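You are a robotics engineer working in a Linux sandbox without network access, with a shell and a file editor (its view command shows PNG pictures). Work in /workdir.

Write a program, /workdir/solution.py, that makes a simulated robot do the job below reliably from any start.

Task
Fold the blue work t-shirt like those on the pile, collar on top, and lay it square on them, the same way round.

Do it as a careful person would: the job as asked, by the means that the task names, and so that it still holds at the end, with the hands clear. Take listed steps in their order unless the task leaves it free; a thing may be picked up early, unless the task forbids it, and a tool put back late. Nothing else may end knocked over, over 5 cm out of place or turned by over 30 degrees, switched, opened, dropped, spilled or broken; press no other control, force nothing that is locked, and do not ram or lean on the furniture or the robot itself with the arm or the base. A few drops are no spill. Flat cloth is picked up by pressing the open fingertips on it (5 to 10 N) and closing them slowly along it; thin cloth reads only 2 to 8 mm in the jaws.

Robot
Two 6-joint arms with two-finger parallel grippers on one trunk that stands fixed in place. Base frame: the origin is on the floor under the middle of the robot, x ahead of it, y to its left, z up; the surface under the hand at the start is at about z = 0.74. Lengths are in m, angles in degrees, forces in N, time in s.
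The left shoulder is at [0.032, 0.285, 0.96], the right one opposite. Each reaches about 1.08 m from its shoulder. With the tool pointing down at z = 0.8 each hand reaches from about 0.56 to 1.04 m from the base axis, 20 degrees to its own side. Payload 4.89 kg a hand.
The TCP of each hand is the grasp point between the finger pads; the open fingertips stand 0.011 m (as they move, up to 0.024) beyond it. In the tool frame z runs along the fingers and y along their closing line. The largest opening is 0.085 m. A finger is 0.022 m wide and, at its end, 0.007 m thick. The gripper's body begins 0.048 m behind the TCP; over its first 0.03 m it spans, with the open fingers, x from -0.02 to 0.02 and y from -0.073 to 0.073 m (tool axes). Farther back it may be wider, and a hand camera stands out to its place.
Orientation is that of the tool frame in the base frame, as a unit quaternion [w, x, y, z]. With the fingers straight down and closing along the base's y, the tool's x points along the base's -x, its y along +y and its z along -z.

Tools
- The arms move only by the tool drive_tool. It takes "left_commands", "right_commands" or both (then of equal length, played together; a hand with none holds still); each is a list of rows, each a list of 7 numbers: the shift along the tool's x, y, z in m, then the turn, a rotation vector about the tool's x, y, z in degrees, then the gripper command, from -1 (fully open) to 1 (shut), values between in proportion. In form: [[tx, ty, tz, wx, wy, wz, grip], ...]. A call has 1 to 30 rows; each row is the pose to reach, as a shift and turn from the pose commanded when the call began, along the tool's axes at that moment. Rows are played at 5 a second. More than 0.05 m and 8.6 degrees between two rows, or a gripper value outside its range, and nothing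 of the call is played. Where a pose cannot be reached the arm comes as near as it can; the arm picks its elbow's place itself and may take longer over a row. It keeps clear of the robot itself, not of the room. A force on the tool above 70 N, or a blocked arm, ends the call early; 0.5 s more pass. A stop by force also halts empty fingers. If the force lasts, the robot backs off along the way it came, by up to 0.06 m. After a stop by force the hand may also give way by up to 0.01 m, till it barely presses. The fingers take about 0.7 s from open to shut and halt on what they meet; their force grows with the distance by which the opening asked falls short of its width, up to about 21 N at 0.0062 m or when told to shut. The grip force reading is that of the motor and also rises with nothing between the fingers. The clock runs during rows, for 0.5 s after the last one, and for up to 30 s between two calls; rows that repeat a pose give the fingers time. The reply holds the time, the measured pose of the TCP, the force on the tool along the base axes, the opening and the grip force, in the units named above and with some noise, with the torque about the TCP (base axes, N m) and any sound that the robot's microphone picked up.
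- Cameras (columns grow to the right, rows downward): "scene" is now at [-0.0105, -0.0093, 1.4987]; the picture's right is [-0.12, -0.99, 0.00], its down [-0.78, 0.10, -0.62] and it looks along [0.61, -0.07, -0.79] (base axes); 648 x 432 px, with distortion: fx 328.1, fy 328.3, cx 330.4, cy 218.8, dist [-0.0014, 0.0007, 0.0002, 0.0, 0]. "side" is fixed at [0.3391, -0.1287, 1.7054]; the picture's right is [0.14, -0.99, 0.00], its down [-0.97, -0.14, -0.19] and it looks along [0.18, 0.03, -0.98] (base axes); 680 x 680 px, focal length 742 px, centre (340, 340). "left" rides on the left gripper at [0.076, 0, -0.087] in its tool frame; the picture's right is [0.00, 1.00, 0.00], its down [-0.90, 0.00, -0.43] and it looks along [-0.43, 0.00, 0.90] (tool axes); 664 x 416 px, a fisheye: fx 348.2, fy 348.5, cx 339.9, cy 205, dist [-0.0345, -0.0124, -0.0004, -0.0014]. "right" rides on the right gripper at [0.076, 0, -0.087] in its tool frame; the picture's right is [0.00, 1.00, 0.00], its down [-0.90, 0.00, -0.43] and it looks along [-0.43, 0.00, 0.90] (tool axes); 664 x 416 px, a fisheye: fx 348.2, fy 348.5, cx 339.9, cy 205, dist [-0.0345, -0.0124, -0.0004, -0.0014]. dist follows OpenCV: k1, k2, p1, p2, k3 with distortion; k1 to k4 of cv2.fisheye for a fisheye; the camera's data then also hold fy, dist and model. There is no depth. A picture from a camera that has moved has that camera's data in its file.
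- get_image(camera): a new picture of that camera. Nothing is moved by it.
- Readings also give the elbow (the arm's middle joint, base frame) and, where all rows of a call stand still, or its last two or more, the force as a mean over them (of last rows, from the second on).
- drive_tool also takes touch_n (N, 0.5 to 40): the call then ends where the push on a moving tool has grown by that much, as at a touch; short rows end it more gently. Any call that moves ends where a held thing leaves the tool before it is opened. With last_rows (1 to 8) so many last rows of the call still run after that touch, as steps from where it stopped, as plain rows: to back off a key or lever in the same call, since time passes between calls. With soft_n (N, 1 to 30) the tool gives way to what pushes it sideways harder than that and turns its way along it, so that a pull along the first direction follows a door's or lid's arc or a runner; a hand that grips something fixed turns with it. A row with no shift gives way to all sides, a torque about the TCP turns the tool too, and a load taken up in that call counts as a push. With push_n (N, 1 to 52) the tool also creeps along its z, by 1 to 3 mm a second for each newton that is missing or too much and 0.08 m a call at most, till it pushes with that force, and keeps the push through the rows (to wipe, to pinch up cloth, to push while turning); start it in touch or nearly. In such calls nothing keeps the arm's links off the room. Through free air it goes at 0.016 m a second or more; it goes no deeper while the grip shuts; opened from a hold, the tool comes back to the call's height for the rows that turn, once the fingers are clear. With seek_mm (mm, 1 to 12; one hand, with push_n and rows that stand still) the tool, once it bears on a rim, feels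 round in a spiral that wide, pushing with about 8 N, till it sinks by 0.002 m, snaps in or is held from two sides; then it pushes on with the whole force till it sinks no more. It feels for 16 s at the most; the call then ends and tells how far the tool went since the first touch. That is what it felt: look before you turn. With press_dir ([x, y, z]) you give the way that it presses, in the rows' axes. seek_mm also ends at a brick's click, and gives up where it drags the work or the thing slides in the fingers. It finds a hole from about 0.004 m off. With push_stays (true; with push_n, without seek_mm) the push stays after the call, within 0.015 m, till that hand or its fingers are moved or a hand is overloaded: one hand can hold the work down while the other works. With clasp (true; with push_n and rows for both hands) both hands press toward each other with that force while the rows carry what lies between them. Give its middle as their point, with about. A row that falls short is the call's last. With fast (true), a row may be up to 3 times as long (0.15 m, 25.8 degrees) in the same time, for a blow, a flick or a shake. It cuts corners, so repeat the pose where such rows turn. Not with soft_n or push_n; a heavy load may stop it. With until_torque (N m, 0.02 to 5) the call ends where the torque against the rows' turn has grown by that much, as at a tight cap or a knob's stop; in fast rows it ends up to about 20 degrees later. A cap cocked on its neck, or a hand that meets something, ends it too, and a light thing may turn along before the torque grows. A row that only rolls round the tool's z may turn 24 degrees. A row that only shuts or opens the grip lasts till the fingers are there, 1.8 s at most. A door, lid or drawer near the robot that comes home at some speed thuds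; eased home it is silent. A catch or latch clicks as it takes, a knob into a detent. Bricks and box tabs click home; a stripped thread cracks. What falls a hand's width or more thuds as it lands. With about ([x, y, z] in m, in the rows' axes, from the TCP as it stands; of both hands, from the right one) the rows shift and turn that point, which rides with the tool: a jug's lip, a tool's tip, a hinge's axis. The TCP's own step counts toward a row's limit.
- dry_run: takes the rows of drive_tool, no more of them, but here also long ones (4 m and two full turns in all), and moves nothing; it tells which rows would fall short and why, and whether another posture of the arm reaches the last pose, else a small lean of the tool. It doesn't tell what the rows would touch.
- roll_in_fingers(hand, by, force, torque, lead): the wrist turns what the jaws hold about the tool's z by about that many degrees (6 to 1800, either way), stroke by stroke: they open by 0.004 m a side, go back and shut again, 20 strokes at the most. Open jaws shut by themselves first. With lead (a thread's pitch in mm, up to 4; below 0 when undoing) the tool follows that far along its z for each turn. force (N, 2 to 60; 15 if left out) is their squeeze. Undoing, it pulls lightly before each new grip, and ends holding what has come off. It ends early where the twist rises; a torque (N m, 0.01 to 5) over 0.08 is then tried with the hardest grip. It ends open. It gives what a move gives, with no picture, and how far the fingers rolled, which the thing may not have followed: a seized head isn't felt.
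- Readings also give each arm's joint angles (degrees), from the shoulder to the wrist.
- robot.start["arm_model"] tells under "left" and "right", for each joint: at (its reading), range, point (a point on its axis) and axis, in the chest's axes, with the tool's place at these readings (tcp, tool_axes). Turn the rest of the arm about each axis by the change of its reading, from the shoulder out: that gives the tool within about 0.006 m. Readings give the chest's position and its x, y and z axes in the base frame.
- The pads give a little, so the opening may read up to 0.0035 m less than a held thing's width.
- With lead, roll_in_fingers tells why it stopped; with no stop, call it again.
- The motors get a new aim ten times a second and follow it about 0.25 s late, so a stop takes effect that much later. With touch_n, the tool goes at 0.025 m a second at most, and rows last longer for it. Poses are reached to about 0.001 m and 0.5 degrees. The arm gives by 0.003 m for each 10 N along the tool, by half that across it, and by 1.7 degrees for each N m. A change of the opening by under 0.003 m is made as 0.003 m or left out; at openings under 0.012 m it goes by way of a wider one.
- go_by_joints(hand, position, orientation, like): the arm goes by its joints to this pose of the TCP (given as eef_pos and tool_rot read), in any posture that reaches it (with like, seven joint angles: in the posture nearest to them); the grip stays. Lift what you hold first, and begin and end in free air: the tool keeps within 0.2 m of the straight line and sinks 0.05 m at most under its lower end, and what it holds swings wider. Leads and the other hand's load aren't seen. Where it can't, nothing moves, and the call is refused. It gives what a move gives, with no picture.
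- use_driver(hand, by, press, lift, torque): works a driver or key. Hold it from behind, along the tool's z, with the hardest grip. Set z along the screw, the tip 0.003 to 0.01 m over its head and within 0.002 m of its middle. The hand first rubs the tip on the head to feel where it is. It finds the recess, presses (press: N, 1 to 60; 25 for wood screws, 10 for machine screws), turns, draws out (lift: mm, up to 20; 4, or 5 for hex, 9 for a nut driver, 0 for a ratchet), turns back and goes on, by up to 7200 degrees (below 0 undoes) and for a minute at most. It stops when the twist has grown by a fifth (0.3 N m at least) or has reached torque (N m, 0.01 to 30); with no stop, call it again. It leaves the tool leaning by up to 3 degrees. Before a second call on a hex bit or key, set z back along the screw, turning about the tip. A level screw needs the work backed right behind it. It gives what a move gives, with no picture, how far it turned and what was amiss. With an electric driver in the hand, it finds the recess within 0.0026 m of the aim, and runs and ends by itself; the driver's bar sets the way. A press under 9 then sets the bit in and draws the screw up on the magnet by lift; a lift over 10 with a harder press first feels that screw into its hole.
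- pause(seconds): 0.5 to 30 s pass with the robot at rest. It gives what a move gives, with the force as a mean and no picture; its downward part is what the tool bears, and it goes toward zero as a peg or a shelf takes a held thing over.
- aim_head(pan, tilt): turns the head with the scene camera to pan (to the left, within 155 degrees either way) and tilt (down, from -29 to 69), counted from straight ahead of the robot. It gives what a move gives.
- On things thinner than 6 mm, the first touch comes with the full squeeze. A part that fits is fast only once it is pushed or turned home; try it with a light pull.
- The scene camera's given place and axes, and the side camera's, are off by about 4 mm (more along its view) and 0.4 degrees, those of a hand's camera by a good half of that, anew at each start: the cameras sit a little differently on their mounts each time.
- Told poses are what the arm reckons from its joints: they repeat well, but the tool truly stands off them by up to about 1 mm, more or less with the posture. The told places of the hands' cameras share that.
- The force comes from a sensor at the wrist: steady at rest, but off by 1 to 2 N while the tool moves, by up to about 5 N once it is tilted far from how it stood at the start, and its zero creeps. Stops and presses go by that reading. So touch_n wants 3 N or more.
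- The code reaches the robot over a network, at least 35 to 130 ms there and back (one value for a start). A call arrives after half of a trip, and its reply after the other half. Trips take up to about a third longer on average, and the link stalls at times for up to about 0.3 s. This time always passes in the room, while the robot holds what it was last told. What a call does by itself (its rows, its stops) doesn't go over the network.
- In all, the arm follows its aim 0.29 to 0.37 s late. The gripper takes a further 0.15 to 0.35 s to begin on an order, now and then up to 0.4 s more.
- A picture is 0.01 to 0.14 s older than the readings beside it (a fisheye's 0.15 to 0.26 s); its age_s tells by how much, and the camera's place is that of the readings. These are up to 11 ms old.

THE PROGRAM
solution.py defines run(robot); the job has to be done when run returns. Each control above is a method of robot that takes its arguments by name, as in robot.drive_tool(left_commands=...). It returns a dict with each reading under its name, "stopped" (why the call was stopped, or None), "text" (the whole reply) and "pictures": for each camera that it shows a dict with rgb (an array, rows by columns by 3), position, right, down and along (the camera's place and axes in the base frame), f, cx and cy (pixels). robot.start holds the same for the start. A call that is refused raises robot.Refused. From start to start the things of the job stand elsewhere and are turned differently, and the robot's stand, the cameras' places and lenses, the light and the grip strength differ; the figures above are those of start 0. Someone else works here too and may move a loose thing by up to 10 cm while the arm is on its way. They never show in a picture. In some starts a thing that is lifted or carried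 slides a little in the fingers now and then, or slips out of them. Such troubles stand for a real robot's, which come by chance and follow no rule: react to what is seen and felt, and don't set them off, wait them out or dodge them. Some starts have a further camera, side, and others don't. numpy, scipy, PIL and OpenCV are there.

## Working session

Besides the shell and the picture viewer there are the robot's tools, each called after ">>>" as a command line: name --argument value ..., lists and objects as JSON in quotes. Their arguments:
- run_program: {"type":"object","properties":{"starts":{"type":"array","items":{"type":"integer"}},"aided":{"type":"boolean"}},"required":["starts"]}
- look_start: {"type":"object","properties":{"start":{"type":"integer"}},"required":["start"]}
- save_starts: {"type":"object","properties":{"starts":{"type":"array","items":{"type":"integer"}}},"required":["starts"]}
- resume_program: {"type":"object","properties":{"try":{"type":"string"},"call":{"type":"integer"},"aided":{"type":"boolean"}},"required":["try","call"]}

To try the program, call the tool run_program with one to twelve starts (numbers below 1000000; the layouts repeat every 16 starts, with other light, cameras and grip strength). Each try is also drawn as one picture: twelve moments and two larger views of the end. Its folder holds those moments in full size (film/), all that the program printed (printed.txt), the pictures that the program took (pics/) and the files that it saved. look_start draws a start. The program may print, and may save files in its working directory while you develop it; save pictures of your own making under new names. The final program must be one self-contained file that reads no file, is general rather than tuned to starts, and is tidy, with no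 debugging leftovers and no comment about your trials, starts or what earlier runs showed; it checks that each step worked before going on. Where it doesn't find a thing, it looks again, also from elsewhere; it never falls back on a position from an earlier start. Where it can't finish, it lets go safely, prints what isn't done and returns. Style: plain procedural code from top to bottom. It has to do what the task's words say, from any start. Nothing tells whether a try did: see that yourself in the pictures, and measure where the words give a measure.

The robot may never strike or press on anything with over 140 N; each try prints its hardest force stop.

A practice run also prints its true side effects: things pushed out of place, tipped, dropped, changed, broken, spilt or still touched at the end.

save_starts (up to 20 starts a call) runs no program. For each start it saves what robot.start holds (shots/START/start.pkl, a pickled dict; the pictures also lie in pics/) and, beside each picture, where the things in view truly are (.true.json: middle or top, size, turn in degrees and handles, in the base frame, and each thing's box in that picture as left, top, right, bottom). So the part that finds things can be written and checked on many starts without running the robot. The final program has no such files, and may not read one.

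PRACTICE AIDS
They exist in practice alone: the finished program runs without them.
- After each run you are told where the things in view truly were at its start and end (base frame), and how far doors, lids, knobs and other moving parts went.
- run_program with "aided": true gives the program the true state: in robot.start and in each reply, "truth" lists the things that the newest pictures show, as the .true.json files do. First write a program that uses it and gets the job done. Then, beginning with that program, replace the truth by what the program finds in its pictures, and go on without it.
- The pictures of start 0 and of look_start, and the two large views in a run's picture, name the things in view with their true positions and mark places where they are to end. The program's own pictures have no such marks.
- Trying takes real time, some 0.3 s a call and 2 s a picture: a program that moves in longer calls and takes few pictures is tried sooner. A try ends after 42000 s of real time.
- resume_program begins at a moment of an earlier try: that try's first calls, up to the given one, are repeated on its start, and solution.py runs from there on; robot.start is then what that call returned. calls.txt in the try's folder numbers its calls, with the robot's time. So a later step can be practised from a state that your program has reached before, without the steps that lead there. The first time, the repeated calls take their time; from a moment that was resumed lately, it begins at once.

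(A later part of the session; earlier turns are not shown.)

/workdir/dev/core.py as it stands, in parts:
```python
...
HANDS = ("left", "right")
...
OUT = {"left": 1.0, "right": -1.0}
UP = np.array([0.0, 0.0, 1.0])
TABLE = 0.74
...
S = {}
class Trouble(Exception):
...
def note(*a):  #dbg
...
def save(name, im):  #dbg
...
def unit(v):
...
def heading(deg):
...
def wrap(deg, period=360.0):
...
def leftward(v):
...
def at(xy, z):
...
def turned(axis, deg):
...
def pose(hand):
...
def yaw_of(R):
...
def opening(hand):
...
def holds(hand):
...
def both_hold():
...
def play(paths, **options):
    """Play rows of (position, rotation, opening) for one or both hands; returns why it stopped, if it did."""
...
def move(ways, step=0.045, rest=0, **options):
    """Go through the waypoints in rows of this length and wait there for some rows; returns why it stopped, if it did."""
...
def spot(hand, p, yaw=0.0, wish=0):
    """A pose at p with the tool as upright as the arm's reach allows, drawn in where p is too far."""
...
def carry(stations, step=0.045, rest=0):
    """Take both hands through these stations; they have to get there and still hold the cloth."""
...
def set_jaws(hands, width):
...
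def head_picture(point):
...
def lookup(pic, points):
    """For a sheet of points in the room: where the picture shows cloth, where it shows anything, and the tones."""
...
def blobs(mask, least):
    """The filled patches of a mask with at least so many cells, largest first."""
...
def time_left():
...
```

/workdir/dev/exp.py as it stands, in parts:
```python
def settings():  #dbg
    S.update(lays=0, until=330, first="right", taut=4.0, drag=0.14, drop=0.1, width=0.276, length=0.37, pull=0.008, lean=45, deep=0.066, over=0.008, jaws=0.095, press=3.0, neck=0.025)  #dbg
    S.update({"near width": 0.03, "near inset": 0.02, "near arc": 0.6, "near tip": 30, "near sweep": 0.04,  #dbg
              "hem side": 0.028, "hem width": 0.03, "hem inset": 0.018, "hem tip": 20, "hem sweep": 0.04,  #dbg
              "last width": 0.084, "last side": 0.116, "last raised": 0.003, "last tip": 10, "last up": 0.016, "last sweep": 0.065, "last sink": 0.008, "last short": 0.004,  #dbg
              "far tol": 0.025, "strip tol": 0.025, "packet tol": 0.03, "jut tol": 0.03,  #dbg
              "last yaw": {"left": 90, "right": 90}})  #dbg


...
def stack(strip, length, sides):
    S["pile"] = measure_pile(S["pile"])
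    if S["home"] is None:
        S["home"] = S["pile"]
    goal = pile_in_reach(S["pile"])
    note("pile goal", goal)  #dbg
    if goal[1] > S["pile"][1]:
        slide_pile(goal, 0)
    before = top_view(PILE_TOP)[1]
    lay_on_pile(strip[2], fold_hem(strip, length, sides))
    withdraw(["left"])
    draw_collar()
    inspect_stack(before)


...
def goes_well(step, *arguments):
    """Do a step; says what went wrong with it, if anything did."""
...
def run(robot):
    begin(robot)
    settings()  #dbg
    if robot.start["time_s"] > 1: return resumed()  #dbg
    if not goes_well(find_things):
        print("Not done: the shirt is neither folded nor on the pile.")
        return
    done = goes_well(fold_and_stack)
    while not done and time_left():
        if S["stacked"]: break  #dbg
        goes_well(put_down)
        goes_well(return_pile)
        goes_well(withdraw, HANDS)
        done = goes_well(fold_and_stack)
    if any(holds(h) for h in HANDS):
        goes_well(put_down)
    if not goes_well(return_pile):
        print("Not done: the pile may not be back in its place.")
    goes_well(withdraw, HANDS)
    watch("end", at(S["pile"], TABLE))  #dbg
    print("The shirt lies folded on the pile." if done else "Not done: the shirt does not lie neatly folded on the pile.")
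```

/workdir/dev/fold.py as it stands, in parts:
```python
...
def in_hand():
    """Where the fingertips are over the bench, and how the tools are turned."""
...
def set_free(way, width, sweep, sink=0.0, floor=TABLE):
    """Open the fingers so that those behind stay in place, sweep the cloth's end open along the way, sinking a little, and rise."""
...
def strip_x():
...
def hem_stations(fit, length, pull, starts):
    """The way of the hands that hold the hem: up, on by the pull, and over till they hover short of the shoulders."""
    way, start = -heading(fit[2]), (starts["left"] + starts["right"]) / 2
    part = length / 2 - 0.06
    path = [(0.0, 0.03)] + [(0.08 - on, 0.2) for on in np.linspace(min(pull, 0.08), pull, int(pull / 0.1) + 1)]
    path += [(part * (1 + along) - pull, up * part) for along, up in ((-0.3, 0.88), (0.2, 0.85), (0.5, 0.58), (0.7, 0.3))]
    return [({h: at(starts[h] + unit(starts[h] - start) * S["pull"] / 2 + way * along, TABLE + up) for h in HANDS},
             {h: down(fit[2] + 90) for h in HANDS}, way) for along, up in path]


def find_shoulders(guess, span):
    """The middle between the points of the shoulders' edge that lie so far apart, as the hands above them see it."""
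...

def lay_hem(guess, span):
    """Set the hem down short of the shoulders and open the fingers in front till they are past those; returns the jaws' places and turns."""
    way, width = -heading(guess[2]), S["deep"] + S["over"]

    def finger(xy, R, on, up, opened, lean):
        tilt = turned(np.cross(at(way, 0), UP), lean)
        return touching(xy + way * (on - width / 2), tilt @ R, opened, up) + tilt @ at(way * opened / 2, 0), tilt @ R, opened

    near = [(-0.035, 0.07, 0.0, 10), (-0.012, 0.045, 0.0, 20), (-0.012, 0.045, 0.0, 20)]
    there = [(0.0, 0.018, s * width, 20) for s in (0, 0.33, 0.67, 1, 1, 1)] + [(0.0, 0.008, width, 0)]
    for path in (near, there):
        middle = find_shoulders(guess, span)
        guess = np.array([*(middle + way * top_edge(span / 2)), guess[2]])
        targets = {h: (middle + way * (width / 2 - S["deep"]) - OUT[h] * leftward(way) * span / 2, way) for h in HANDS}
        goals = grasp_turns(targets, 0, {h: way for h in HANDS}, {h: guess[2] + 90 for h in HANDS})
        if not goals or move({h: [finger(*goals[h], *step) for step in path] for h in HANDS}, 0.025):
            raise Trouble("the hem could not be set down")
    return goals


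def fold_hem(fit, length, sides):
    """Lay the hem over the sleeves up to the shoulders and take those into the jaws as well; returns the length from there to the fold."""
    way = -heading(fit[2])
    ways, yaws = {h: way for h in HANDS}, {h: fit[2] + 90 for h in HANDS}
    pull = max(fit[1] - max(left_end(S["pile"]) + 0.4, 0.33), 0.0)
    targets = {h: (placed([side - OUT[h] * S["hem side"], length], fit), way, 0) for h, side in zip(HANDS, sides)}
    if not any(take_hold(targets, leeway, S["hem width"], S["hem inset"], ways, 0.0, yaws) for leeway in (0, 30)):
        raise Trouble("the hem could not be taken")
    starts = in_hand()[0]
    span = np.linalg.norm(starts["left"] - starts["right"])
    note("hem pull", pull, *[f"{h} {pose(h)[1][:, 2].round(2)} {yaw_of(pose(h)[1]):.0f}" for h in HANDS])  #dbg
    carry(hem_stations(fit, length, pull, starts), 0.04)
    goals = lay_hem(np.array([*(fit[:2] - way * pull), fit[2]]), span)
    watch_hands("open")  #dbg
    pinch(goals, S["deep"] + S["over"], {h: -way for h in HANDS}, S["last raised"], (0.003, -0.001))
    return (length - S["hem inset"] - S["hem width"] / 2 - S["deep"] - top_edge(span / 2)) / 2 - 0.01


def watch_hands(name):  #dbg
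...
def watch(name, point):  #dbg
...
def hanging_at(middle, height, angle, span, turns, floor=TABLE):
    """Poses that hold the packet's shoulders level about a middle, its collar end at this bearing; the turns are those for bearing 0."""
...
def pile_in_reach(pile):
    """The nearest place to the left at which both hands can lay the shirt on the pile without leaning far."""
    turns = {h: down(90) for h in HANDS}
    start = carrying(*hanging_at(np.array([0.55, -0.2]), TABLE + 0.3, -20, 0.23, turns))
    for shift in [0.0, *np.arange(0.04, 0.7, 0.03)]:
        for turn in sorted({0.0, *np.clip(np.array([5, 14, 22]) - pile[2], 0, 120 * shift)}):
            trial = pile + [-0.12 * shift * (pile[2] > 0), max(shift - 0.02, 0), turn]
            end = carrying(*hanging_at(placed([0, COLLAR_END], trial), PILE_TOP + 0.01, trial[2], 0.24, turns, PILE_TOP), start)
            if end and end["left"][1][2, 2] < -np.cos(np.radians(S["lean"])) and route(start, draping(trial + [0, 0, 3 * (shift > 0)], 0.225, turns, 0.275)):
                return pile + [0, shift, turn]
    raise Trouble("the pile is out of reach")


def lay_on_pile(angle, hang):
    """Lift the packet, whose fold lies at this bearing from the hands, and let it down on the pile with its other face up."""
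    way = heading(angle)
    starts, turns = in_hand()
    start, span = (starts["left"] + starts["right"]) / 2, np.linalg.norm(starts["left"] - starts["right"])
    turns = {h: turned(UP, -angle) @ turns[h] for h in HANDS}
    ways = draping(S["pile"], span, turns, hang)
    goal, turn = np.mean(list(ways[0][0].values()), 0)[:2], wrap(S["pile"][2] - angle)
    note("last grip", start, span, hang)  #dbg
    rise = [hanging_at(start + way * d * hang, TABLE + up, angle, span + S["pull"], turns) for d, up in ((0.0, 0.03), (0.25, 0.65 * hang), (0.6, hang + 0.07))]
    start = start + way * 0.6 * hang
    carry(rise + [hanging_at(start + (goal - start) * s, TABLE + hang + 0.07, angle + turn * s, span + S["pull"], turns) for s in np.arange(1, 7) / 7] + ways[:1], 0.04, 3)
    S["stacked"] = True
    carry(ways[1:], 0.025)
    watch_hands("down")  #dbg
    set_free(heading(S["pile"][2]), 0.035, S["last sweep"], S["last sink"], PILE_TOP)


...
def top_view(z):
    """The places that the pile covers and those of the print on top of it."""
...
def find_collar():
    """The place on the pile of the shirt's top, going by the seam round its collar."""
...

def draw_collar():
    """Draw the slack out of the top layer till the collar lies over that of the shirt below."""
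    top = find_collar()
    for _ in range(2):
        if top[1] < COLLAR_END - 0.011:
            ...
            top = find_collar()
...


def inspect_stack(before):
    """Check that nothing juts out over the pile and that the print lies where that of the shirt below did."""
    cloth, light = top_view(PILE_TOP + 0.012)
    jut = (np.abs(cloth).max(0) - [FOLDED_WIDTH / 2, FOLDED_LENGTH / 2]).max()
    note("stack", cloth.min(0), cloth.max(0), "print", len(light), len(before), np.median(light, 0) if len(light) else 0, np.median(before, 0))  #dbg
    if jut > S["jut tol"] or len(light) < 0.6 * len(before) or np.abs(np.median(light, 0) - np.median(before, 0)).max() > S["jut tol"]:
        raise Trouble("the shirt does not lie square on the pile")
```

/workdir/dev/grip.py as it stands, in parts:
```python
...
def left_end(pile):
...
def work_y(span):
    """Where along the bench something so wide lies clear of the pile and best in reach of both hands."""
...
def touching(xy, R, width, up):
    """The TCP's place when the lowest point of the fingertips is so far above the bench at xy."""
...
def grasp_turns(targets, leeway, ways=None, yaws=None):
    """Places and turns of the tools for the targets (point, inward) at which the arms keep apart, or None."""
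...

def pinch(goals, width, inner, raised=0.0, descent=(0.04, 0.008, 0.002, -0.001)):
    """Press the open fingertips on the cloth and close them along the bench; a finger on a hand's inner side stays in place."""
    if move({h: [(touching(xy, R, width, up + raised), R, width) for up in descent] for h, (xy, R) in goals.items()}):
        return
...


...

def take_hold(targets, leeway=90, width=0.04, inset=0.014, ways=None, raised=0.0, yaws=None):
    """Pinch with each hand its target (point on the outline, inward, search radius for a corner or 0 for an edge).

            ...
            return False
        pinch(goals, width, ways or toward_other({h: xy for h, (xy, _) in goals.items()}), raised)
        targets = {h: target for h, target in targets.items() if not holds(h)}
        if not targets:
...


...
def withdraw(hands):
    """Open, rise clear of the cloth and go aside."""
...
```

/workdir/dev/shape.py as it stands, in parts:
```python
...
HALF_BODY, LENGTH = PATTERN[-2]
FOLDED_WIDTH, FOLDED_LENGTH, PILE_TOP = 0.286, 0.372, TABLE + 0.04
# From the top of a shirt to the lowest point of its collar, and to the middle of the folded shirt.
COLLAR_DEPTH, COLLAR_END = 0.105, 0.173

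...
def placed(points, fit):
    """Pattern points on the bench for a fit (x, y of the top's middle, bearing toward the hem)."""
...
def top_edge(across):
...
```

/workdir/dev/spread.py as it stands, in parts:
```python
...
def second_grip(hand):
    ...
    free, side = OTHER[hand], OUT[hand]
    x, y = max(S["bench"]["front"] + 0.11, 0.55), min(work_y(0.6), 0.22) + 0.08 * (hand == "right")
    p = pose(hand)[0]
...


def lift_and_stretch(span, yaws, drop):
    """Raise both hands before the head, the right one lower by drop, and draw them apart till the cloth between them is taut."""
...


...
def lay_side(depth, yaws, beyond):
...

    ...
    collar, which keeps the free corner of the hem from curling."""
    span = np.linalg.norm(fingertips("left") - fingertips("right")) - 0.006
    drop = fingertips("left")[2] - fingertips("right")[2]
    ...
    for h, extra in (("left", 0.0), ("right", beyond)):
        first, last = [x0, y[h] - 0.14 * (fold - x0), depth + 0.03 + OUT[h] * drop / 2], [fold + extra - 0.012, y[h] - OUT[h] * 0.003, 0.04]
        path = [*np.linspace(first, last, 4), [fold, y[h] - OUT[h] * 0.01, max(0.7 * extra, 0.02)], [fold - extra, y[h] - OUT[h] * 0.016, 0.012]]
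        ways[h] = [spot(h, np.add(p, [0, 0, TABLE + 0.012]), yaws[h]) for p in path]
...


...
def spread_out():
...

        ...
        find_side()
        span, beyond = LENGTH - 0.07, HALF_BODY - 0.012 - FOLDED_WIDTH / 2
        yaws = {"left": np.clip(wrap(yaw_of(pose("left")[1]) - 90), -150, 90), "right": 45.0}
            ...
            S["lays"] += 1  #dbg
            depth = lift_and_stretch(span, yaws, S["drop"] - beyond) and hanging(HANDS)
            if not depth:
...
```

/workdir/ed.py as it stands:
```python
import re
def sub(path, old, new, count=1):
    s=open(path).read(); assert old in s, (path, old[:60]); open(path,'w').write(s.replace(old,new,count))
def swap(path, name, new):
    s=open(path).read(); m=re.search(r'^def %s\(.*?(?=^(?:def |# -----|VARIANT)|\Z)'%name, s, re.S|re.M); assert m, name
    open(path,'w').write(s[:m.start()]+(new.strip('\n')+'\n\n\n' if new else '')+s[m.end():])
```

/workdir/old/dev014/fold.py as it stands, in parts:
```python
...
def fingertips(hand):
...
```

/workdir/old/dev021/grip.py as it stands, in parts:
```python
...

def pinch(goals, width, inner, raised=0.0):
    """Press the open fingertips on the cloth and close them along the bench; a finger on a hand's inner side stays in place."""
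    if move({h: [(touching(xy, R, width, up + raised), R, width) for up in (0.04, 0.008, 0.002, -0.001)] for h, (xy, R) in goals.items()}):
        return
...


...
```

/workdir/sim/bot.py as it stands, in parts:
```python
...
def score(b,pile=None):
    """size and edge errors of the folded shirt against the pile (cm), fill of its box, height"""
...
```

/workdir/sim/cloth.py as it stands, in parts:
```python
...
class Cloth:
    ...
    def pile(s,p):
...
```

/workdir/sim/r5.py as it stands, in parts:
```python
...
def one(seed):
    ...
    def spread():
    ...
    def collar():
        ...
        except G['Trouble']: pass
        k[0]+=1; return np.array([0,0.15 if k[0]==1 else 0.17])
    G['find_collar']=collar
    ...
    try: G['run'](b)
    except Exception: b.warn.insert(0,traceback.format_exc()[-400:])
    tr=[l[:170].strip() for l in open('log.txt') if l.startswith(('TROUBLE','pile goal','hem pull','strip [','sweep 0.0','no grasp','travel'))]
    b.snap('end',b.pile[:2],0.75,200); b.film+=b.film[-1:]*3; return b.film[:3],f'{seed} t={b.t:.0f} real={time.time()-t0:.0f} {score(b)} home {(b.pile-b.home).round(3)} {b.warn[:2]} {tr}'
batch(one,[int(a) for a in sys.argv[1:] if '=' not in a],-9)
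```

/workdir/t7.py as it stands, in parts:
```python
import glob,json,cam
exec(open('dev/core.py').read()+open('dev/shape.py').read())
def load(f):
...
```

```bash
cd /workdir && cat > /tmp/e1.py <<'EOF'
from ed import sub, swap
swap('dev/fold.py','lay_hem','''
def lay_hem(guess, span):
    """Set the hem down short of the shoulders, open the fingers in front as far as those and gather them into the jaws as well."""
    way, width = -heading(guess[2]), 0.084

    def finger(xy, R, on, up, opened, lean):
        tilt = turned(np.cross(at(way, 0), UP), lean)
        return touching(xy + way * (on - width / 2), tilt @ R, opened, up) + tilt @ at(way * opened / 2, 0), tilt @ R, opened

    for path in ([(-0.03, 0.07, 0.0, 10), (-0.008, 0.045, 0.0, 20)], [(0.006, 0.017, 0.0, 20)]):
        middle = find_shoulders(guess, span)
        guess = np.array([*(middle + way * top_edge(span / 2)), guess[2]])
        targets = {h: (middle + way * (width / 2 - S["deep"]) - OUT[h] * leftward(way) * span / 2, way) for h in HANDS}
        goals = grasp_turns(targets, 0, {h: way for h in HANDS}, {h: guess[2] + 90 for h in HANDS})
        if not goals or move({h: [finger(*goals[h], *step) for step in path] for h in HANDS}, 0.025, 1) or not both_hold():
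            raise Trouble("the hem could not be set down")
    set_jaws(HANDS, 0.016)
    path = [(0.0, 0.017, s * width, 20) for s in (0.45, 0.72, 1, 1, 1)] + [(0.0, 0.01, width, 0), (0.0, 0.003, width, -3.5)]
    move({h: [finger(*goals[h], *step) for step in path] for h in HANDS}, 0.025)
    note("torques", *[S["now"][h + "_ft_torque"] for h in HANDS], *[pose(h)[1][:, 2] for h in HANDS])  #dbg
    watch_hands("open")  #dbg
    path = [(0.0, up, s * width, lean) for s, up, lean in ((0.8, 0.003, -5), (0.6, 0.003, -6), (0.4, 0.003, -7), (0.2, 0.004, -7), (0, 0.005, -5), (0, 0.005, -5))]
    if play({h: [finger(*goals[h], *step) for step in path] for h in HANDS}):
        set_jaws(HANDS, 0.0)
''')
swap('dev/fold.py','fold_hem','''
def fold_hem(fit, length, sides):
    """Lay the hem over the sleeves up to the shoulders and take both; returns the packet's lengths below and above the jaws."""
    way = -heading(fit[2])
    ways, yaws = {h: way for h in HANDS}, {h: fit[2] + 90 for h in HANDS}
    pull = max(fit[1] - max(left_end(S["pile"]) + 0.4, 0.33), 0.0)
    targets = {h: (placed([side - OUT[h] * S["hem side"], length], fit), way, 0) for h, side in zip(HANDS, sides)}
    if not any(take_hold(targets, leeway, S["hem width"], S["hem width"] / 2, ways, yaws, 0.004) for leeway in (0, 30)):
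        raise Trouble("the hem could not be taken")
    starts = in_hand()[0]
    span = np.linalg.norm(starts["left"] - starts["right"])
    note("hem pull", pull, *[f"{h} {pose(h)[1][:, 2].round(2)} {yaw_of(pose(h)[1]):.0f}" for h in HANDS])  #dbg
    carry(hem_stations(fit, length, pull, starts), 0.04)
    lay_hem(np.array([*(fit[:2] - way * pull), fit[2]]), span)
    above = S["deep"] + top_edge(span / 2)
    return (length - S["hem width"] - above) / 2 - 0.014, above
''')
sub('dev/fold.py','part = length / 2 - 0.06','part = length / 2 - 0.075')
swap('dev/fold.py','draping','''
def draping(pile, span, turns, hang, above):
    """Poses that let the hanging packet down over the near edge of the pile and lay it on."""
    path = [(-0.02, hang + 0.03), (-0.02, hang - 0.02), (0.4 * hang, 0.75 * hang), (0.75 * hang, 0.4 * hang), (hang - 0.03, 0.05), (hang, S["last up"])]
    return [hanging_at(placed([0, along - (hang + above) / 2 + S["on"]], pile), PILE_TOP + up, pile[2], span + S["pull"], turns, PILE_TOP) for along, up in path]
''')
sub('dev/fold.py','0.225, turns, 0.275)','0.23, turns, 0.25, 0.105)')
swap('dev/fold.py','lay_on_pile','''
def inspect_packet(hang):
    """Check that the packet hangs from the hands as a rectangle of the right size."""
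    tips = [fingertips(h) for h in HANDS]
    top, side = np.mean(tips, 0), unit(tips[0] - tips[1])
    across, depth = np.meshgrid(np.arange(-0.22, 0.22, 0.002), np.arange(0.06, hang + 0.15, 0.002))
    pic = head_picture(top - UP * hang)
    save("hang", pic["rgb"][..., ::-1])  #dbg
    found = blobs(lookup(pic, top + across[..., None] * side - depth[..., None] * UP)[0], 3000)
    if not found:
        raise Trouble("the cloth was lost on the way")
    fold = (depth * found[0]).max(0)[np.abs(across[0]) < 0.115]
    note("packet", across[found[0]].min(), across[found[0]].max(), "hang", hang, fold[::14])  #dbg


def lay_on_pile(angle, hang, above):
    """Lift the packet, whose fold lies at this bearing from the hands, and let it down on the pile with its other face up."""
    way = heading(angle)
    starts, turns = in_hand()
    start, span = (starts["left"] + starts["right"]) / 2, np.linalg.norm(starts["left"] - starts["right"])
    turns = {h: turned(UP, -angle) @ turns[h] for h in HANDS}

    def swing(*stations):
        return [hanging_at(np.array([x, y]), TABLE + up, turn, span + S["pull"], turns) for x, y, up, turn in stations]

    ways = draping(S["pile"], span, turns, hang, above)
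    risen = [*(start + way * 0.6 * hang), hang + 0.07, angle]
    shown = [strip_x() - 0.04, max(left_end(S["pile"]) + 0.18, 0.05), hang + 0.2, 0.0]
    goal = [*np.mean(list(ways[0][0].values()), 0)[:2], hang + 0.07, S["pile"][2]]
    note("last grip", start, span, hang, above)  #dbg
    carry(swing([*start, 0.03, angle], [*(start + way * 0.25 * hang), 0.65 * hang, angle], *np.linspace(risen, shown, 7)), 0.04, 3)
    inspect_packet(hang)
    carry(swing(*np.linspace(shown, goal, 5)[1:-1]) + ways[:1], 0.04, 3)
    S["stacked"] = True
    carry(ways[1:], 0.025)
    watch_hands("down")  #dbg
    watch("down", at(S["pile"], TABLE))  #dbg
    set_free(heading(S["pile"][2]), 0.035, above - 0.012, S["last sink"], PILE_TOP)
    watch_hands("swept")  #dbg
''')
swap('dev/fold.py','stroke','')
swap('dev/fold.py','draw_collar','')
swap('dev/fold.py','inspect_stack','''
def inspect_stack(before):
    """Check that nothing juts out over the pile and that the collar and the print lie where those of the shirt below did."""
    cloth, light = top_view(PILE_TOP + 0.012)
    jut = (np.abs(cloth).max(0) - [FOLDED_WIDTH / 2, FOLDED_LENGTH / 2]).max()
    note("stack", cloth.min(0), cloth.max(0), "print", len(light), len(before), np.median(light, 0) if len(light) else 0, np.median(before, 0))  #dbg
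    if np.abs(find_collar() - [0, COLLAR_END]).max() > 0.02:
        raise Trouble("the collar does not lie over that of the shirt below")
    if jut > S["jut tol"] or len(light) < 0.6 * len(before) or np.abs(np.median(light, 0) - np.median(before, 0)).max() > S["jut tol"]:
        raise Trouble("the shirt does not lie square on the pile")
''')
sub('dev/exp.py','''    lay_on_pile(strip[2], fold_hem(strip, length, sides))
    withdraw(["left"])
    draw_collar()
''','''    lay_on_pile(strip[2], *fold_hem(strip, length, sides))
    withdraw(["left"])
''')
sub('dev/exp.py','deep=0.066, over=0.008, jaws=0.095, press=3.0, neck=0.025)','on=0.002, deep=(0.076, 0.086, 0.096)[int(S["now"]["left_eef_pos"][0] * 1e4) % 3])')
sub('dev/exp.py','"hem side": 0.028, "hem width": 0.03, "hem inset": 0.018,','"hem side": 0.024, "hem width": 0.042,')
sub('dev/exp.py','"last up": 0.016, "last sweep": 0.065, "last sink": 0.008','"last up": 0.018, "last sink": 0.005')
sub('dev/exp.py','''    done = goes_well(fold_and_stack)
    while not done and time_left():
''','''    note("deep", S["deep"])  #dbg
    done = goes_well(fold_and_stack)
    for _ in range(5):
        if done or not time_left():
            break
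''')
sub('dev/shape.py','0.105, 0.173','0.105, 0.176')
# grip
sub('dev/grip.py','ways=None, raised=0.0, yaws=None):\n    """Pinch with each hand its target (point on the outline, inward, search radius for a corner or 0 for an edge).','ways=None, yaws=None, least=0.0):\n    """Pinch with each hand its target (point on the outline, inward, search radius for a corner or 0 for an edge), at least so thick.')
sub('dev/grip.py','for h, (xy, _) in goals.items()}), raised)\n        targets = {h: target for h, target in targets.items() if not holds(h)}','for h, (xy, _) in goals.items()}))\n        targets = {h: target for h, target in targets.items() if not holds(h) or opening(h) < least}')
sub('dev/grip.py','def pinch(goals, width, inner, raised=0.0, descent=(0.04, 0.008, 0.002, -0.001)):','def pinch(goals, width, inner, raised=0.0):')
sub('dev/grip.py','for up in descent]','for up in (0.04, 0.008, 0.002, -0.001)]')
# spread
sub('dev/spread.py','max(S["bench"]["front"] + 0.11, 0.55)','max(S["bench"]["front"] + 0.14, 0.55)')
swap('dev/spread.py','lift_and_stretch','''
def lift_and_stretch(span, yaws, drop, known=False):
    """Raise both hands before the head, the right one lower by drop, and draw them apart till the cloth between them is taut.

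    Where the length between them is known, the force on them tells how far that is; else they feel for it."""
    x, y = max(S["bench"]["front"] + 0.14, 0.5), min(work_y(span), 0.3)
    z = {h: 1.4 + OUT[h] * drop / 2 for h in HANDS}
    ends = {h: spot(h, [x, y + OUT[h] * 0.42, z[h]], yaws[h]) for h in HANDS}
    starts = {h: pose(h)[0] for h in HANDS}
    goals = {h: np.array([x, y + OUT[h] * span / 2, z[h]]) for h in HANDS}
    middle = {h: spot(h, at((starts[h] + goals[h]) / 2, max(1.1, max(p[2] for p in starts.values()))),
                      yaws[h] + wrap(yaw_of(pose(h)[1]) - yaws[h]) / 2) for h in HANDS}
    lean = {h: max((ends[h][1], spot(h, goals[h], yaws[h])[1]), key=lambda R: R[2, 2]) for h in HANDS}
    move({h: [middle[h], (goals[h], lean[h])] for h in HANDS}, step=0.07, rest=3 if known else 1)
    if not both_hold():
        return False
    if known:
        tension = (S["now"]["right_wrist_force"][1] - S["now"]["left_wrist_force"][1]) / 2
        wider = np.clip((2.6 - tension) / 50, 0, 0.04)
        move({h: [(goals[h] + [0, OUT[h] * wider / 2, 0], lean[h])] for h in HANDS}, step=0.01)
    else:
        move({h: [(ends[h][0], lean[h])] for h in HANDS}, step=0.02, touch_n=S["taut"])
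    return both_hold()
''')
sub('dev/spread.py','lift_and_stretch(span, yaws, S["drop"] - beyond)','lift_and_stretch(span, yaws, S["drop"] - beyond, True)')
EOF
PYTHONPATH=. python3 /tmp/e1.py && grep -h -B4 -A3 "^hanging" runs/024_start{17,29,23}/log.txt runs/021_start{0,5}/log.txt | grep -v "truth\|pic " | cut -c1-170 | awk '/1\.4[45]|1\.40[5-9]|hanging/' | head -70
```

```text
hanging 0.68 0 0.0
hanging 0.428 0 0.708
hanging 0.524 34 0.591
hanging 0.628 0 0.478
t=106.7 n=6 real=22 | l [0.5   0.624 1.406] F[-0.8, -3.3, -0.6] w=0.0041 | r [ 0.501 -0.034  1.391] F[0.4, 4.2, -0.4] w=0.0032
hanging 0.508 86 0.657
t=133.2 n=6 real=21 | l [0.503 0.631 1.446] F[-0.3, -2.6, -1.0] w=0.0032 | r [ 0.503 -0.027  1.347] F[-0.2, 3.8, 0.1] w=0.0049
hanging 0.46 0 0.658
hanging 0.712 0 0.0
hanging 0.416 0 0.698
hanging 0.528 66 0.565
hanging 0.604 0 0.47
t=108.2 n=7 real=21 | l [0.503 0.413 1.406] F[0.2, -4.3, -0.4] w=0.0035 | r [ 0.5   -0.238  1.391] F[-0.2, 3.1, -0.5] w=0.0029
hanging 0.492 52 0.651
t=134.1 n=6 real=21 | l [0.501 0.428 1.447] F[0.4, -4.2, -1.5] w=0.0033 | r [ 0.501 -0.235  1.347] F[0.1, 3.7, 0.0] w=0.0035
hanging 0.448 0 0.663
hanging 0.732 0 0.0
hanging 0.432 0 0.713
hanging 0.54 87 0.583
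hanging 0.612 0 0.476
t=112.7 n=1 real=18 | l [0.5   0.319 1.407] F[0.7, 1.0, -0.3] w=0.0452 | r [ 0.499 -0.349  1.391] F[-0.1, -0.2, -1.2] w=0.0027
hanging 0.852 0 0.0
hanging 0.468 0 0.835
hanging 0.512 0 0.702
hanging 0.632 0 0.477
t=205.6 n=7 real=17 | l [0.5   0.316 1.407] F[0.5, -4.1, -1.4] w=0.0032 | r [ 0.5   -0.347  1.392] F[-0.5, 4.7, -0.6] w=0.0027
hanging 0.504 39 0.663
t=231.2 n=6 real=18 | l [0.501 0.301 1.447] F[0.8, -3.1, -1.6] w=0.004 | r [ 0.501 -0.358  1.346] F[-0.1, 3.3, -0.3] w=0.004
hanging 0.472 13 0.659
hanging 0.7 0 0.0
hanging 0.428 0 0.705
hanging 0.508 0 0.622
hanging 0.592 0 0.478
t=109.2 n=6 real=16 | l [0.501 0.326 1.406] F[0.7, -4.0, -0.3] w=0.0033 | r [ 0.5   -0.329  1.391] F[0.2, 4.3, -0.6] w=0.0024
hanging 0.492 76 0.655
t=136.7 n=1 real=11 | l [0.501 0.314 1.45 ] F[0.4, 0.6, -1.1] w=0.0045 | r [ 0.501 -0.313  1.35 ] F[0.1, 0.1, -0.1] w=0.0447
hanging 0.744 0 0.0
hanging 0.396 0 0.718
hanging 0.468 230 0.602
hanging 0.56 0 0.539
hanging 0.636 164 0.402
hanging 0.496 0 0.63
t=280.9 n=7 real=14 | l [0.503 0.33  1.447] F[-0.3, -3.0, -0.4] w=0.0033 | r [ 0.503 -0.328  1.348] F[0.3, 3.4, -0.1] w=0.0033
hanging 0.444 48 0.657
t=302.9 n=6 real=19 | l [0.501 0.327 1.446] F[0.6, -2.5, -0.6] w=0.0036 | r [ 0.501 -0.327  1.347] F[-0.2, 3.6, -0.1] w=0.0036
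hanging 0.428 0 0.654
hanging 0.736 0 0.0
hanging 0.392 0 0.713
hanging 0.536 106 0.578
hanging 0.608 0 0.461
t=102.7 n=7 real=18 | l [0.502 0.348 1.405] F[-0.2, -3.4, -0.7] w=0.0039 | r [ 0.501 -0.306  1.391] F[0.7, 4.2, 0.3] w=0.0021
hanging 0.492 70 0.654
t=127.7 n=6 real=27 | l [0.507 0.343 1.447] F[0.0, -2.5, -1.1] w=0.0039 | r [ 0.503 -0.301  1.347] F[0.9, 3.1, 0.5] w=0.0039
hanging 0.464 0 0.645
```

```bash
cd /workdir && cat > /tmp/e2.py <<'EOF'
from ed import sub, swap
sub('dev/spread.py','fingertips("right")) - 0.006','fingertips("right")) - 0.002')
sub('dev/spread.py','y[h] - OUT[h] * 0.003, 0.04]','y[h] - OUT[h] * 0.002, 0.04]')
sub('dev/spread.py','y[h] - OUT[h] * 0.01, max(0.7','y[h] - OUT[h] * 0.006, max(0.7')
sub('dev/spread.py','y[h] - OUT[h] * 0.016, 0.012]','y[h] - OUT[h] * 0.011, 0.012]')
sub('dev/spread.py','span, beyond = LENGTH - 0.07,','span, beyond = LENGTH - 0.06,')
sub('sim/r5.py','0.15 if k[0]==1 else 0.17','0.17')
EOF
PYTHONPATH=. python3 /tmp/e2.py && python3 build.py core shape survey grip spread fold exp res && export OMP_NUM_THREADS=1 OPENBLAS_NUM_THREADS=1 && cd sim && time python3 r5.py 0 1 2 3 4 5 6 7 8 9 10 11 12 13 14 15 2>&1 | cut -c1-700
```

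```text
unused: ['TIME_LIMIT']
/workdir/sim/bot.py:165: RuntimeWarning: invalid value encountered in scalar divide
  return f"far {100*(u.max()-.186):+.1f} near {100*(-u.min()-.186):+.1f} left {100*(v.max()-.143):+.1f} right {100*(-v.min()-.143):+.1f} neck {100*(n@[-np.sin(a),np.cos(a)]):+.1f} fill {m.sum()/np.prod(box[1]):.2f} front {(o[...,3]<0).sum()/m.sum():.2f} top {100*(c.X[:,2].max()-0.779):.1f}"
/workdir/sim/bot.py:165: RuntimeWarning: invalid value encountered in scalar divide
  return f"far {100*(u.max()-.186):+.1f} near {100*(-u.min()-.186):+.1f} left {100*(v.max()-.143):+.1f} right {100*(-v.min()-.143):+.1f} neck {100*(n@[-np.sin(a),np.cos(a)]):+.1f} fill {m.sum()/np.prod(box[1]):.2f} front {(o[...,3]<0).sum()/m.sum():.2f} top {100*(c.X[:,2].max()-0.779):.1f}"
0 t=51 real=15 far +3.2 near -12.7 left +73.7 right -67.7 neck +85.4 fill nan front nan top 0.6 home [0. 0. 0.] ['most recent call last):\n  File "/workdir/sim/r5.py", line 22, in one\n    try: G[\'run\'](b)\n         ~~~~~~~~^^^\n  File "<solution>", line 1498, in run\n  File "<solution>", line 1477, in goes_well\n  File "<solution>", line 1431, in fold_and_stack\n  File "<solution>", line 1443, in stack\n  File "<solution>", line 1241, in fold_hem\n  File "<solution>", line 1222, in lay_hem\nKeyError: \'left_ft_torque\'\n'] ['sweep 0.04 left [-0.5  -0.01 -0.87] [-0.5  -0.01 -0.87] right [-0.5  -0.01 -0.87] [-0.5  -0.01 -0.87]', 'strip [0.627, 0.421, -91.372] length 0.678 width 0.261', 'pil
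1 t=52 real=16 far +27.4 near -28.5 left +42.3 right -32.7 neck +51.9 fill 0.86 front 1.00 top 1.0 home [0. 0. 0.] ['most recent call last):\n  File "/workdir/sim/r5.py", line 22, in one\n    try: G[\'run\'](b)\n         ~~~~~~~~^^^\n  File "<solution>", line 1498, in run\n  File "<solution>", line 1477, in goes_well\n  File "<solution>", line 1431, in fold_and_stack\n  File "<solution>", line 1443, in stack\n  File "<solution>", line 1241, in fold_hem\n  File "<solution>", line 1222, in lay_hem\nKeyError: \'left_ft_torque\'\n'] ['sweep 0.04 left [-0.5   0.   -0.87] [-0.5   0.   -0.87] right [-0.5   0.   -0.87] [-0.5   0.   -0.87]', 'strip [0.613, 0.736, -89.339] length 0.672 width 0.275', '
2 t=51 real=12 far +7.4 near -15.7 left +67.2 right -61.1 neck +78.6 fill nan front nan top 0.3 home [0. 0. 0.] ['most recent call last):\n  File "/workdir/sim/r5.py", line 22, in one\n    try: G[\'run\'](b)\n         ~~~~~~~~^^^\n  File "<solution>", line 1498, in run\n  File "<solution>", line 1477, in goes_well\n  File "<solution>", line 1431, in fold_and_stack\n  File "<solution>", line 1443, in stack\n  File "<solution>", line 1241, in fold_hem\n  File "<solution>", line 1222, in lay_hem\nKeyError: \'left_ft_torque\'\n'] ['sweep 0.04 left [-0.5   0.   -0.87] [-0.5   0.   -0.87] right [-0.5   0.   -0.87] [-0.5   0.   -0.87]', 'strip [0.61, 0.475, -89.333] length 0.672 width 0.274', 'pile
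3 t=63 real=14 far -3.7 near -3.1 left +52.0 right -44.5 neck +63.0 fill nan front nan top 0.2 home [-2.000e-03  9.900e-02  6.994e+00] ['most recent call last):\n  File "/workdir/sim/r5.py", line 22, in one\n    try: G[\'run\'](b)\n         ~~~~~~~~^^^\n  File "<solution>", line 1498, in run\n  File "<solution>", line 1477, in goes_well\n  File "<solution>", line 1431, in fold_and_stack\n  File "<solution>", line 1443, in stack\n  File "<solution>", line 1241, in fold_hem\n  File "<solution>", line 1222, in lay_hem\nKeyError: \'left_ft_torque\'\n'] ['sweep 0.04 left [-0.5  -0.   -0.87] [-0.5  -0.   -0.87] right [-0.5  -0.   -0.87] [-0.5  -0.   -0.87]', 'strip [0.724, 0.591, -90.086] length 0
4 t=61 real=14 far +9.4 near -9.1 left +60.0 right -49.9 neck +67.7 fill nan front nan top 1.6 home [-0.02   0.064  6.976] ['most recent call last):\n  File "/workdir/sim/r5.py", line 22, in one\n    try: G[\'run\'](b)\n         ~~~~~~~~^^^\n  File "<solution>", line 1498, in run\n  File "<solution>", line 1477, in goes_well\n  File "<solution>", line 1431, in fold_and_stack\n  File "<solution>", line 1443, in stack\n  File "<solution>", line 1241, in fold_hem\n  File "<solution>", line 1222, in lay_hem\nKeyError: \'left_ft_torque\'\n'] ['sweep 0.04 left [-0.5   0.   -0.87] [-0.5   0.   -0.87] right [-0.5   0.   -0.87] [-0.5   0.   -0.87]', 'strip [0.675, 0.578, -89.643] length 0.669 width 0
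5 t=51 real=15 far -1.9 near -5.2 left +70.7 right -64.5 neck +81.3 fill nan front nan top 0.4 home [0. 0. 0.] ['most recent call last):\n  File "/workdir/sim/r5.py", line 22, in one\n    try: G[\'run\'](b)\n         ~~~~~~~~^^^\n  File "<solution>", line 1498, in run\n  File "<solution>", line 1477, in goes_well\n  File "<solution>", line 1431, in fold_and_stack\n  File "<solution>", line 1443, in stack\n  File "<solution>", line 1241, in fold_hem\n  File "<solution>", line 1222, in lay_hem\nKeyError: \'left_ft_torque\'\n'] ['sweep 0.04 left [-0.5  -0.   -0.87] [-0.5  -0.   -0.87] right [-0.5  -0.   -0.87] [-0.5  -0.   -0.87]', 'strip [0.612, 0.463, -89.508] length 0.673 width 0.275', 'pile
6 t=52 real=14 far -5.5 near +2.1 left +52.8 right -43.8 neck +63.0 fill nan front nan top 0.1 home [0. 0. 0.] ['most recent call last):\n  File "/workdir/sim/r5.py", line 22, in one\n    try: G[\'run\'](b)\n         ~~~~~~~~^^^\n  File "<solution>", line 1498, in run\n  File "<solution>", line 1477, in goes_well\n  File "<solution>", line 1431, in fold_and_stack\n  File "<solution>", line 1443, in stack\n  File "<solution>", line 1241, in fold_hem\n  File "<solution>", line 1222, in lay_hem\nKeyError: \'left_ft_torque\'\n'] ['sweep 0.04 left [-0.5   0.01 -0.87] [-0.5   0.01 -0.87] right [-0.5   0.01 -0.87] [-0.5   0.01 -0.87]', 'strip [0.619, 0.665, -90.26] length 0.672 width 0.275', 'pile 
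7 t=64 real=18 far +3.4 near -10.9 left +71.9 right -64.9 neck +83.2 fill nan front nan top 0.5 home [ 0.044  0.376 21.995] ['most recent call last):\n  File "/workdir/sim/r5.py", line 22, in one\n    try: G[\'run\'](b)\n         ~~~~~~~~^^^\n  File "<solution>", line 1498, in run\n  File "<solution>", line 1477, in goes_well\n  File "<solution>", line 1431, in fold_and_stack\n  File "<solution>", line 1443, in stack\n  File "<solution>", line 1241, in fold_hem\n  File "<solution>", line 1222, in lay_hem\nKeyError: \'left_ft_torque\'\n'] ['sweep 0.04 left [-0.5  -0.   -0.87] [-0.5  -0.   -0.87] right [-0.5  -0.   -0.87] [-0.5  -0.   -0.87]', 'strip [0.612, 0.374, -89.146] length 0.672 width 
8 t=51 real=15 far +24.8 near -30.8 left +67.1 right -60.2 neck +77.0 fill nan front nan top 0.6 home [0. 0. 0.] ['most recent call last):\n  File "/workdir/sim/r5.py", line 22, in one\n    try: G[\'run\'](b)\n         ~~~~~~~~^^^\n  File "<solution>", line 1498, in run\n  File "<solution>", line 1477, in goes_well\n  File "<solution>", line 1431, in fold_and_stack\n  File "<solution>", line 1443, in stack\n  File "<solution>", line 1241, in fold_hem\n  File "<solution>", line 1222, in lay_hem\nKeyError: \'left_ft_torque\'\n'] ['sweep 0.04 left [-0.5  -0.   -0.87] [-0.5  -0.   -0.87] right [-0.5  -0.   -0.87] [-0.5  -0.   -0.87]', 'strip [0.614, 0.477, -89.672] length 0.671 width 0.275', 'pi
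9 t=62 real=15 far -3.7 near -5.1 left +65.6 right -59.9 neck +77.2 fill nan front nan top 1.9 home [ 0.016  0.128 15.279] ['most recent call last):\n  File "/workdir/sim/r5.py", line 22, in one\n    try: G[\'run\'](b)\n         ~~~~~~~~^^^\n  File "<solution>", line 1498, in run\n  File "<solution>", line 1477, in goes_well\n  File "<solution>", line 1431, in fold_and_stack\n  File "<solution>", line 1443, in stack\n  File "<solution>", line 1241, in fold_hem\n  File "<solution>", line 1222, in lay_hem\nKeyError: \'left_ft_torque\'\n'] ['sweep 0.04 left [-0.5  -0.   -0.87] [-0.5  -0.   -0.87] right [-0.5  -0.   -0.87] [-0.5  -0.   -0.87]', 'strip [0.614, 0.433, -89.719] length 0.671 width 0
10 t=52 real=15 far -12.8 near +8.2 left +47.5 right -39.4 neck +58.0 fill 0.96 front 1.00 top 0.0 home [0. 0. 0.] ['most recent call last):\n  File "/workdir/sim/r5.py", line 22, in one\n    try: G[\'run\'](b)\n         ~~~~~~~~^^^\n  File "<solution>", line 1498, in run\n  File "<solution>", line 1477, in goes_well\n  File "<solution>", line 1431, in fold_and_stack\n  File "<solution>", line 1443, in stack\n  File "<solution>", line 1241, in fold_hem\n  File "<solution>", line 1222, in lay_hem\nKeyError: \'left_ft_torque\'\n'] ['sweep 0.04 left [-0.5   0.   -0.87] [-0.5   0.   -0.87] right [-0.5   0.   -0.87] [-0.5   0.   -0.87]', 'strip [0.618, 0.694, -89.898] length 0.674 width 0.276', '
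11 t=51 real=14 far +17.6 near -19.2 left +67.3 right -56.6 neck +76.7 fill nan front nan top 0.5 home [0. 0. 0.] ['most recent call last):\n  File "/workdir/sim/r5.py", line 22, in one\n    try: G[\'run\'](b)\n         ~~~~~~~~^^^\n  File "<solution>", line 1498, in run\n  File "<solution>", line 1477, in goes_well\n  File "<solution>", line 1431, in fold_and_stack\n  File "<solution>", line 1443, in stack\n  File "<solution>", line 1241, in fold_hem\n  File "<solution>", line 1222, in lay_hem\nKeyError: \'left_ft_torque\'\n'] ['sweep 0.04 left [-0.5  -0.   -0.87] [-0.5  -0.   -0.87] right [-0.5  -0.   -0.87] [-0.5  -0.   -0.87]', 'strip [0.614, 0.509, -89.5] length 0.672 width 0.275', 'pil
12 t=61 real=23 far +11.9 near -9.0 left +70.3 right -57.5 neck +75.1 fill nan front nan top 4.3 home [-0.013  0.067  8.371] ['most recent call last):\n  File "/workdir/sim/r5.py", line 22, in one\n    try: G[\'run\'](b)\n         ~~~~~~~~^^^\n  File "<solution>", line 1498, in run\n  File "<solution>", line 1477, in goes_well\n  File "<solution>", line 1431, in fold_and_stack\n  File "<solution>", line 1443, in stack\n  File "<solution>", line 1241, in fold_hem\n  File "<solution>", line 1222, in lay_hem\nKeyError: \'left_ft_torque\'\n'] ['sweep 0.04 left [-0.5  -0.   -0.87] [-0.5  -0.   -0.87] right [-0.5  -0.   -0.87] [-0.5  -0.   -0.87]', 'strip [0.621, 0.499, -90.63] length 0.671 width 
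13 t=51 real=14 far +14.0 near -17.3 left +64.2 right -56.1 neck +73.9 fill nan front nan top 0.8 home [0. 0. 0.] ['most recent call last):\n  File "/workdir/sim/r5.py", line 22, in one\n    try: G[\'run\'](b)\n         ~~~~~~~~^^^\n  File "<solution>", line 1498, in run\n  File "<solution>", line 1477, in goes_well\n  File "<solution>", line 1431, in fold_and_stack\n  File "<solution>", line 1443, in stack\n  File "<solution>", line 1241, in fold_hem\n  File "<solution>", line 1222, in lay_hem\nKeyError: \'left_ft_torque\'\n'] ['sweep 0.04 left [-0.5  -0.   -0.87] [-0.5  -0.   -0.87] right [-0.5  -0.   -0.87] [-0.5  -0.   -0.87]', 'strip [0.613, 0.531, -89.465] length 0.673 width 0.274', 'p
14 t=62 real=16 far +10.7 near -13.2 left +65.5 right -57.8 neck +75.2 fill nan front nan top 3.3 home [-0.044  0.146 -0.111] ['most recent call last):\n  File "/workdir/sim/r5.py", line 22, in one\n    try: G[\'run\'](b)\n         ~~~~~~~~^^^\n  File "<solution>", line 1498, in run\n  File "<solution>", line 1477, in goes_well\n  File "<solution>", line 1431, in fold_and_stack\n  File "<solution>", line 1443, in stack\n  File "<solution>", line 1241, in fold_hem\n  File "<solution>", line 1222, in lay_hem\nKeyError: \'left_ft_torque\'\n'] ['sweep 0.04 left [-0.5   0.01 -0.87] [-0.5   0.01 -0.87] right [-0.5   0.01 -0.87] [-0.5   0.01 -0.87]', 'strip [0.615, 0.487, -89.353] length 0.67 width
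15 t=51 real=15 far +14.7 near -18.0 left +58.2 right -49.1 neck +68.4 fill nan front nan top 3.0 home [0. 0. 0.] ['most recent call last):\n  File "/workdir/sim/r5.py", line 22, in one\n    try: G[\'run\'](b)\n         ~~~~~~~~^^^\n  File "<solution>", line 1498, in run\n  File "<solution>", line 1477, in goes_well\n  File "<solution>", line 1431, in fold_and_stack\n  File "<solution>", line 1443, in stack\n  File "<solution>", line 1241, in fold_hem\n  File "<solution>", line 1222, in lay_hem\nKeyError: \'left_ft_torque\'\n'] ['sweep 0.04 left [-0.5   0.   -0.87] [-0.5   0.   -0.87] right [-0.5   0.   -0.87] [-0.5   0.   -0.87]', 'strip [0.618, 0.586, -89.919] length 0.669 width 0.275', 'p
real	2m7.996s
user	4m10.235s
sys	0m1.379s
```

```bash
cd /workdir && sed -i 's/S\["now"\]\[h + "_ft_torque"\]/S["now"].get(h + "_ft_torque")/' dev/fold.py && python3 - <<'EOF'
s=open('sim/r5.py').read()
s=s.replace("tr=[l[:170].strip() for l in open('log.txt') if l.startswith(('TROUBLE','pile goal','hem pull','strip [','sweep 0.0','no grasp','travel'))]","tr=[l[:75].strip() for l in open('log.txt') if l.startswith(('TROUBLE','sweep 0','no grasp','travel','packet')) and not l.startswith('sweep 0.04 ')]")
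s=s.replace(" {score(b)} home {(b.pile-b.home).round(3)}","").replace("format_exc()[-400:]","format_exc()[-150:]")
open('sim/r5.py','w').write(s)
EOF
python3 build.py core shape survey grip spread fold exp res && export OMP_NUM_THREADS=1 OPENBLAS_NUM_THREADS=1 && cd sim && time python3 r5.py 0 1 2 3 4 5 6 7 8 9 10 11 12 13 14 15 2>&1 | cut -c1-420
```

```text
unused: ['TIME_LIMIT']
0 t=86 real=28 [] ['packet -0.134 0.146 hang 0.247 [0.21, 0.21, 0.208, 0.208, 0.206, 0.202, 0.1', 'sweep 0.103 left [ 0.09 -0.34 -0.94] [ 0.38 -0.49 -0.78] right [-0.09 -0.']
1 t=87 real=32 [] ['packet -0.144 0.142 hang 0.248 [0.216, 0.214, 0.214, 0.212, 0.208, 0.204, 0', 'sweep 0.093 left [ 0.03 -0.35 -0.94] [ 0.03 -0.35 -0.94] right [-0.08 -0.03']
2 t=86 real=30 [] ['packet -0.132 0.132 hang 0.244 [0.156, 0.158, 0.16, 0.16, 0.158, 0.154, 0.1', 'sweep 0.103 left [-0.06 -0.35 -0.94] [ 0.1  -0.5  -0.86] right [-0.09 -0.']
3 t=110 real=30 [] ['packet -0.128 0.146 hang 0.25 [0.192, 0.196, 0.198, 0.2, 0.2, 0.202, 0.2, 0', 'sweep 0.093 left [ 0.27 -0.15 -0.95] [ 0.58 -0.29 -0.76] right [-0.1   0.17']
4 t=107 real=33 [] ['packet -0.14 0.14 hang 0.252 [0.236, 0.234, 0.232, 0.232, 0.23, 0.228, 0.22', 'sweep 0.083 left [ 0.21 -0.28 -0.94] [ 0.4  -0.37 -0.83] right [-0.14  0.13']
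5 t=86 real=33 [] ['packet -0.138 0.142 hang 0.254 [0.188, 0.188, 0.192, 0.192, 0.194, 0.192, 0', 'sweep 0.083 left [ 0.05 -0.35 -0.94] [ 0.33 -0.53 -0.78] right [-0.09  0.01']
6 t=86 real=30 [] ['packet -0.142 0.128 hang 0.243 [0.158, 0.16, 0.164, 0.162, 0.164, 0.164, 0.', 'sweep 0.103 left [-0.16 -0.31 -0.94] [ 0.   -0.35 -0.94] right [-0.08  0.02']
7 t=113 real=34 [] ["no grasp {'left': (array([ 0.73551591, -0.29625185]), array([-0.01490927,", 'packet -0.132 0.144 hang 0.243 [0.188, 0.186, 0.188, 0.194, 0.2, 0.202, 0.2', 'sweep 0.103 left [-0.02 -0.5  -0.86] [ 0.22 -0.75 -0.63] right [-0.09 -0.01']
8 t=86 real=32 [] ['packet -0.132 0.146 hang 0.253 [0.186, 0.184, 0.186, 0.184, 0.182, 0.184, 0', 'sweep 0.083 left [-0.04 -0.35 -0.94] [-0.04 -0.35 -0.94] right [-0.09 -0.01']
9 t=109 real=28 [] ['packet -0.14 0.134 hang 0.248 [0.19, 0.188, 0.182, 0.18, 0.182, 0.184, 0.18', 'sweep 0.093 left [ 0.09 -0.34 -0.94] [ 0.38 -0.49 -0.78] right [-0.09 -0.']
10 t=86 real=26 [] ['packet -0.134 0.13 hang 0.249 [0.174, 0.178, 0.178, 0.18, 0.178, 0.178, 0.1', 'sweep 0.093 left [-0.14 -0.32 -0.94] [ 0.18 -0.38 -0.91] right [-0.09  0.02']
11 t=86 real=29 [] ['packet -0.138 0.128 hang 0.243 [0.166, 0.172, 0.174, 0.172, 0.172, 0.17, 0.', 'sweep 0.103 left [ 0.02 -0.35 -0.94] [ 0.07 -0.5  -0.86] right [-0.08 -0.03']
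12 t=107 real=38 [] ['packet -0.128 0.144 hang 0.247 [0.082, 0.09, 0.104, 0.128, 0.146, 0.164, 0.', 'sweep 0.094 left [ 0.18 -0.3  -0.94] [ 0.5  -0.37 -0.78] right [-0.08 -0.02']
13 t=86 real=25 [] ['packet -0.13 0.15 hang 0.254 [0.202, 0.204, 0.202, 0.204, 0.202, 0.204, 0.2', 'sweep 0.083 left [-0.   -0.35 -0.94] [ 0.16 -0.31 -0.94] right [-0.08 -0.02']
14 t=109 real=33 [] ['packet -0.136 0.142 hang 0.243 [0.178, 0.178, 0.176, 0.174, 0.176, 0.172, 0', 'sweep 0.103 left [ 0.02 -0.35 -0.94] [ 0.35 -0.42 -0.84] right [-0.08 -0.03']
15 t=86 real=29 [] ['packet -0.138 0.134 hang 0.242 [0.19, 0.188, 0.186, 0.18, 0.178, 0.172, 0.1', 'sweep 0.104 left [-0.04 -0.19 -0.98] [-0.04 -0.19 -0.98] right [-0.08 -0.02']
real	4m10.075s
user	8m11.831s
sys	0m1.269s
```

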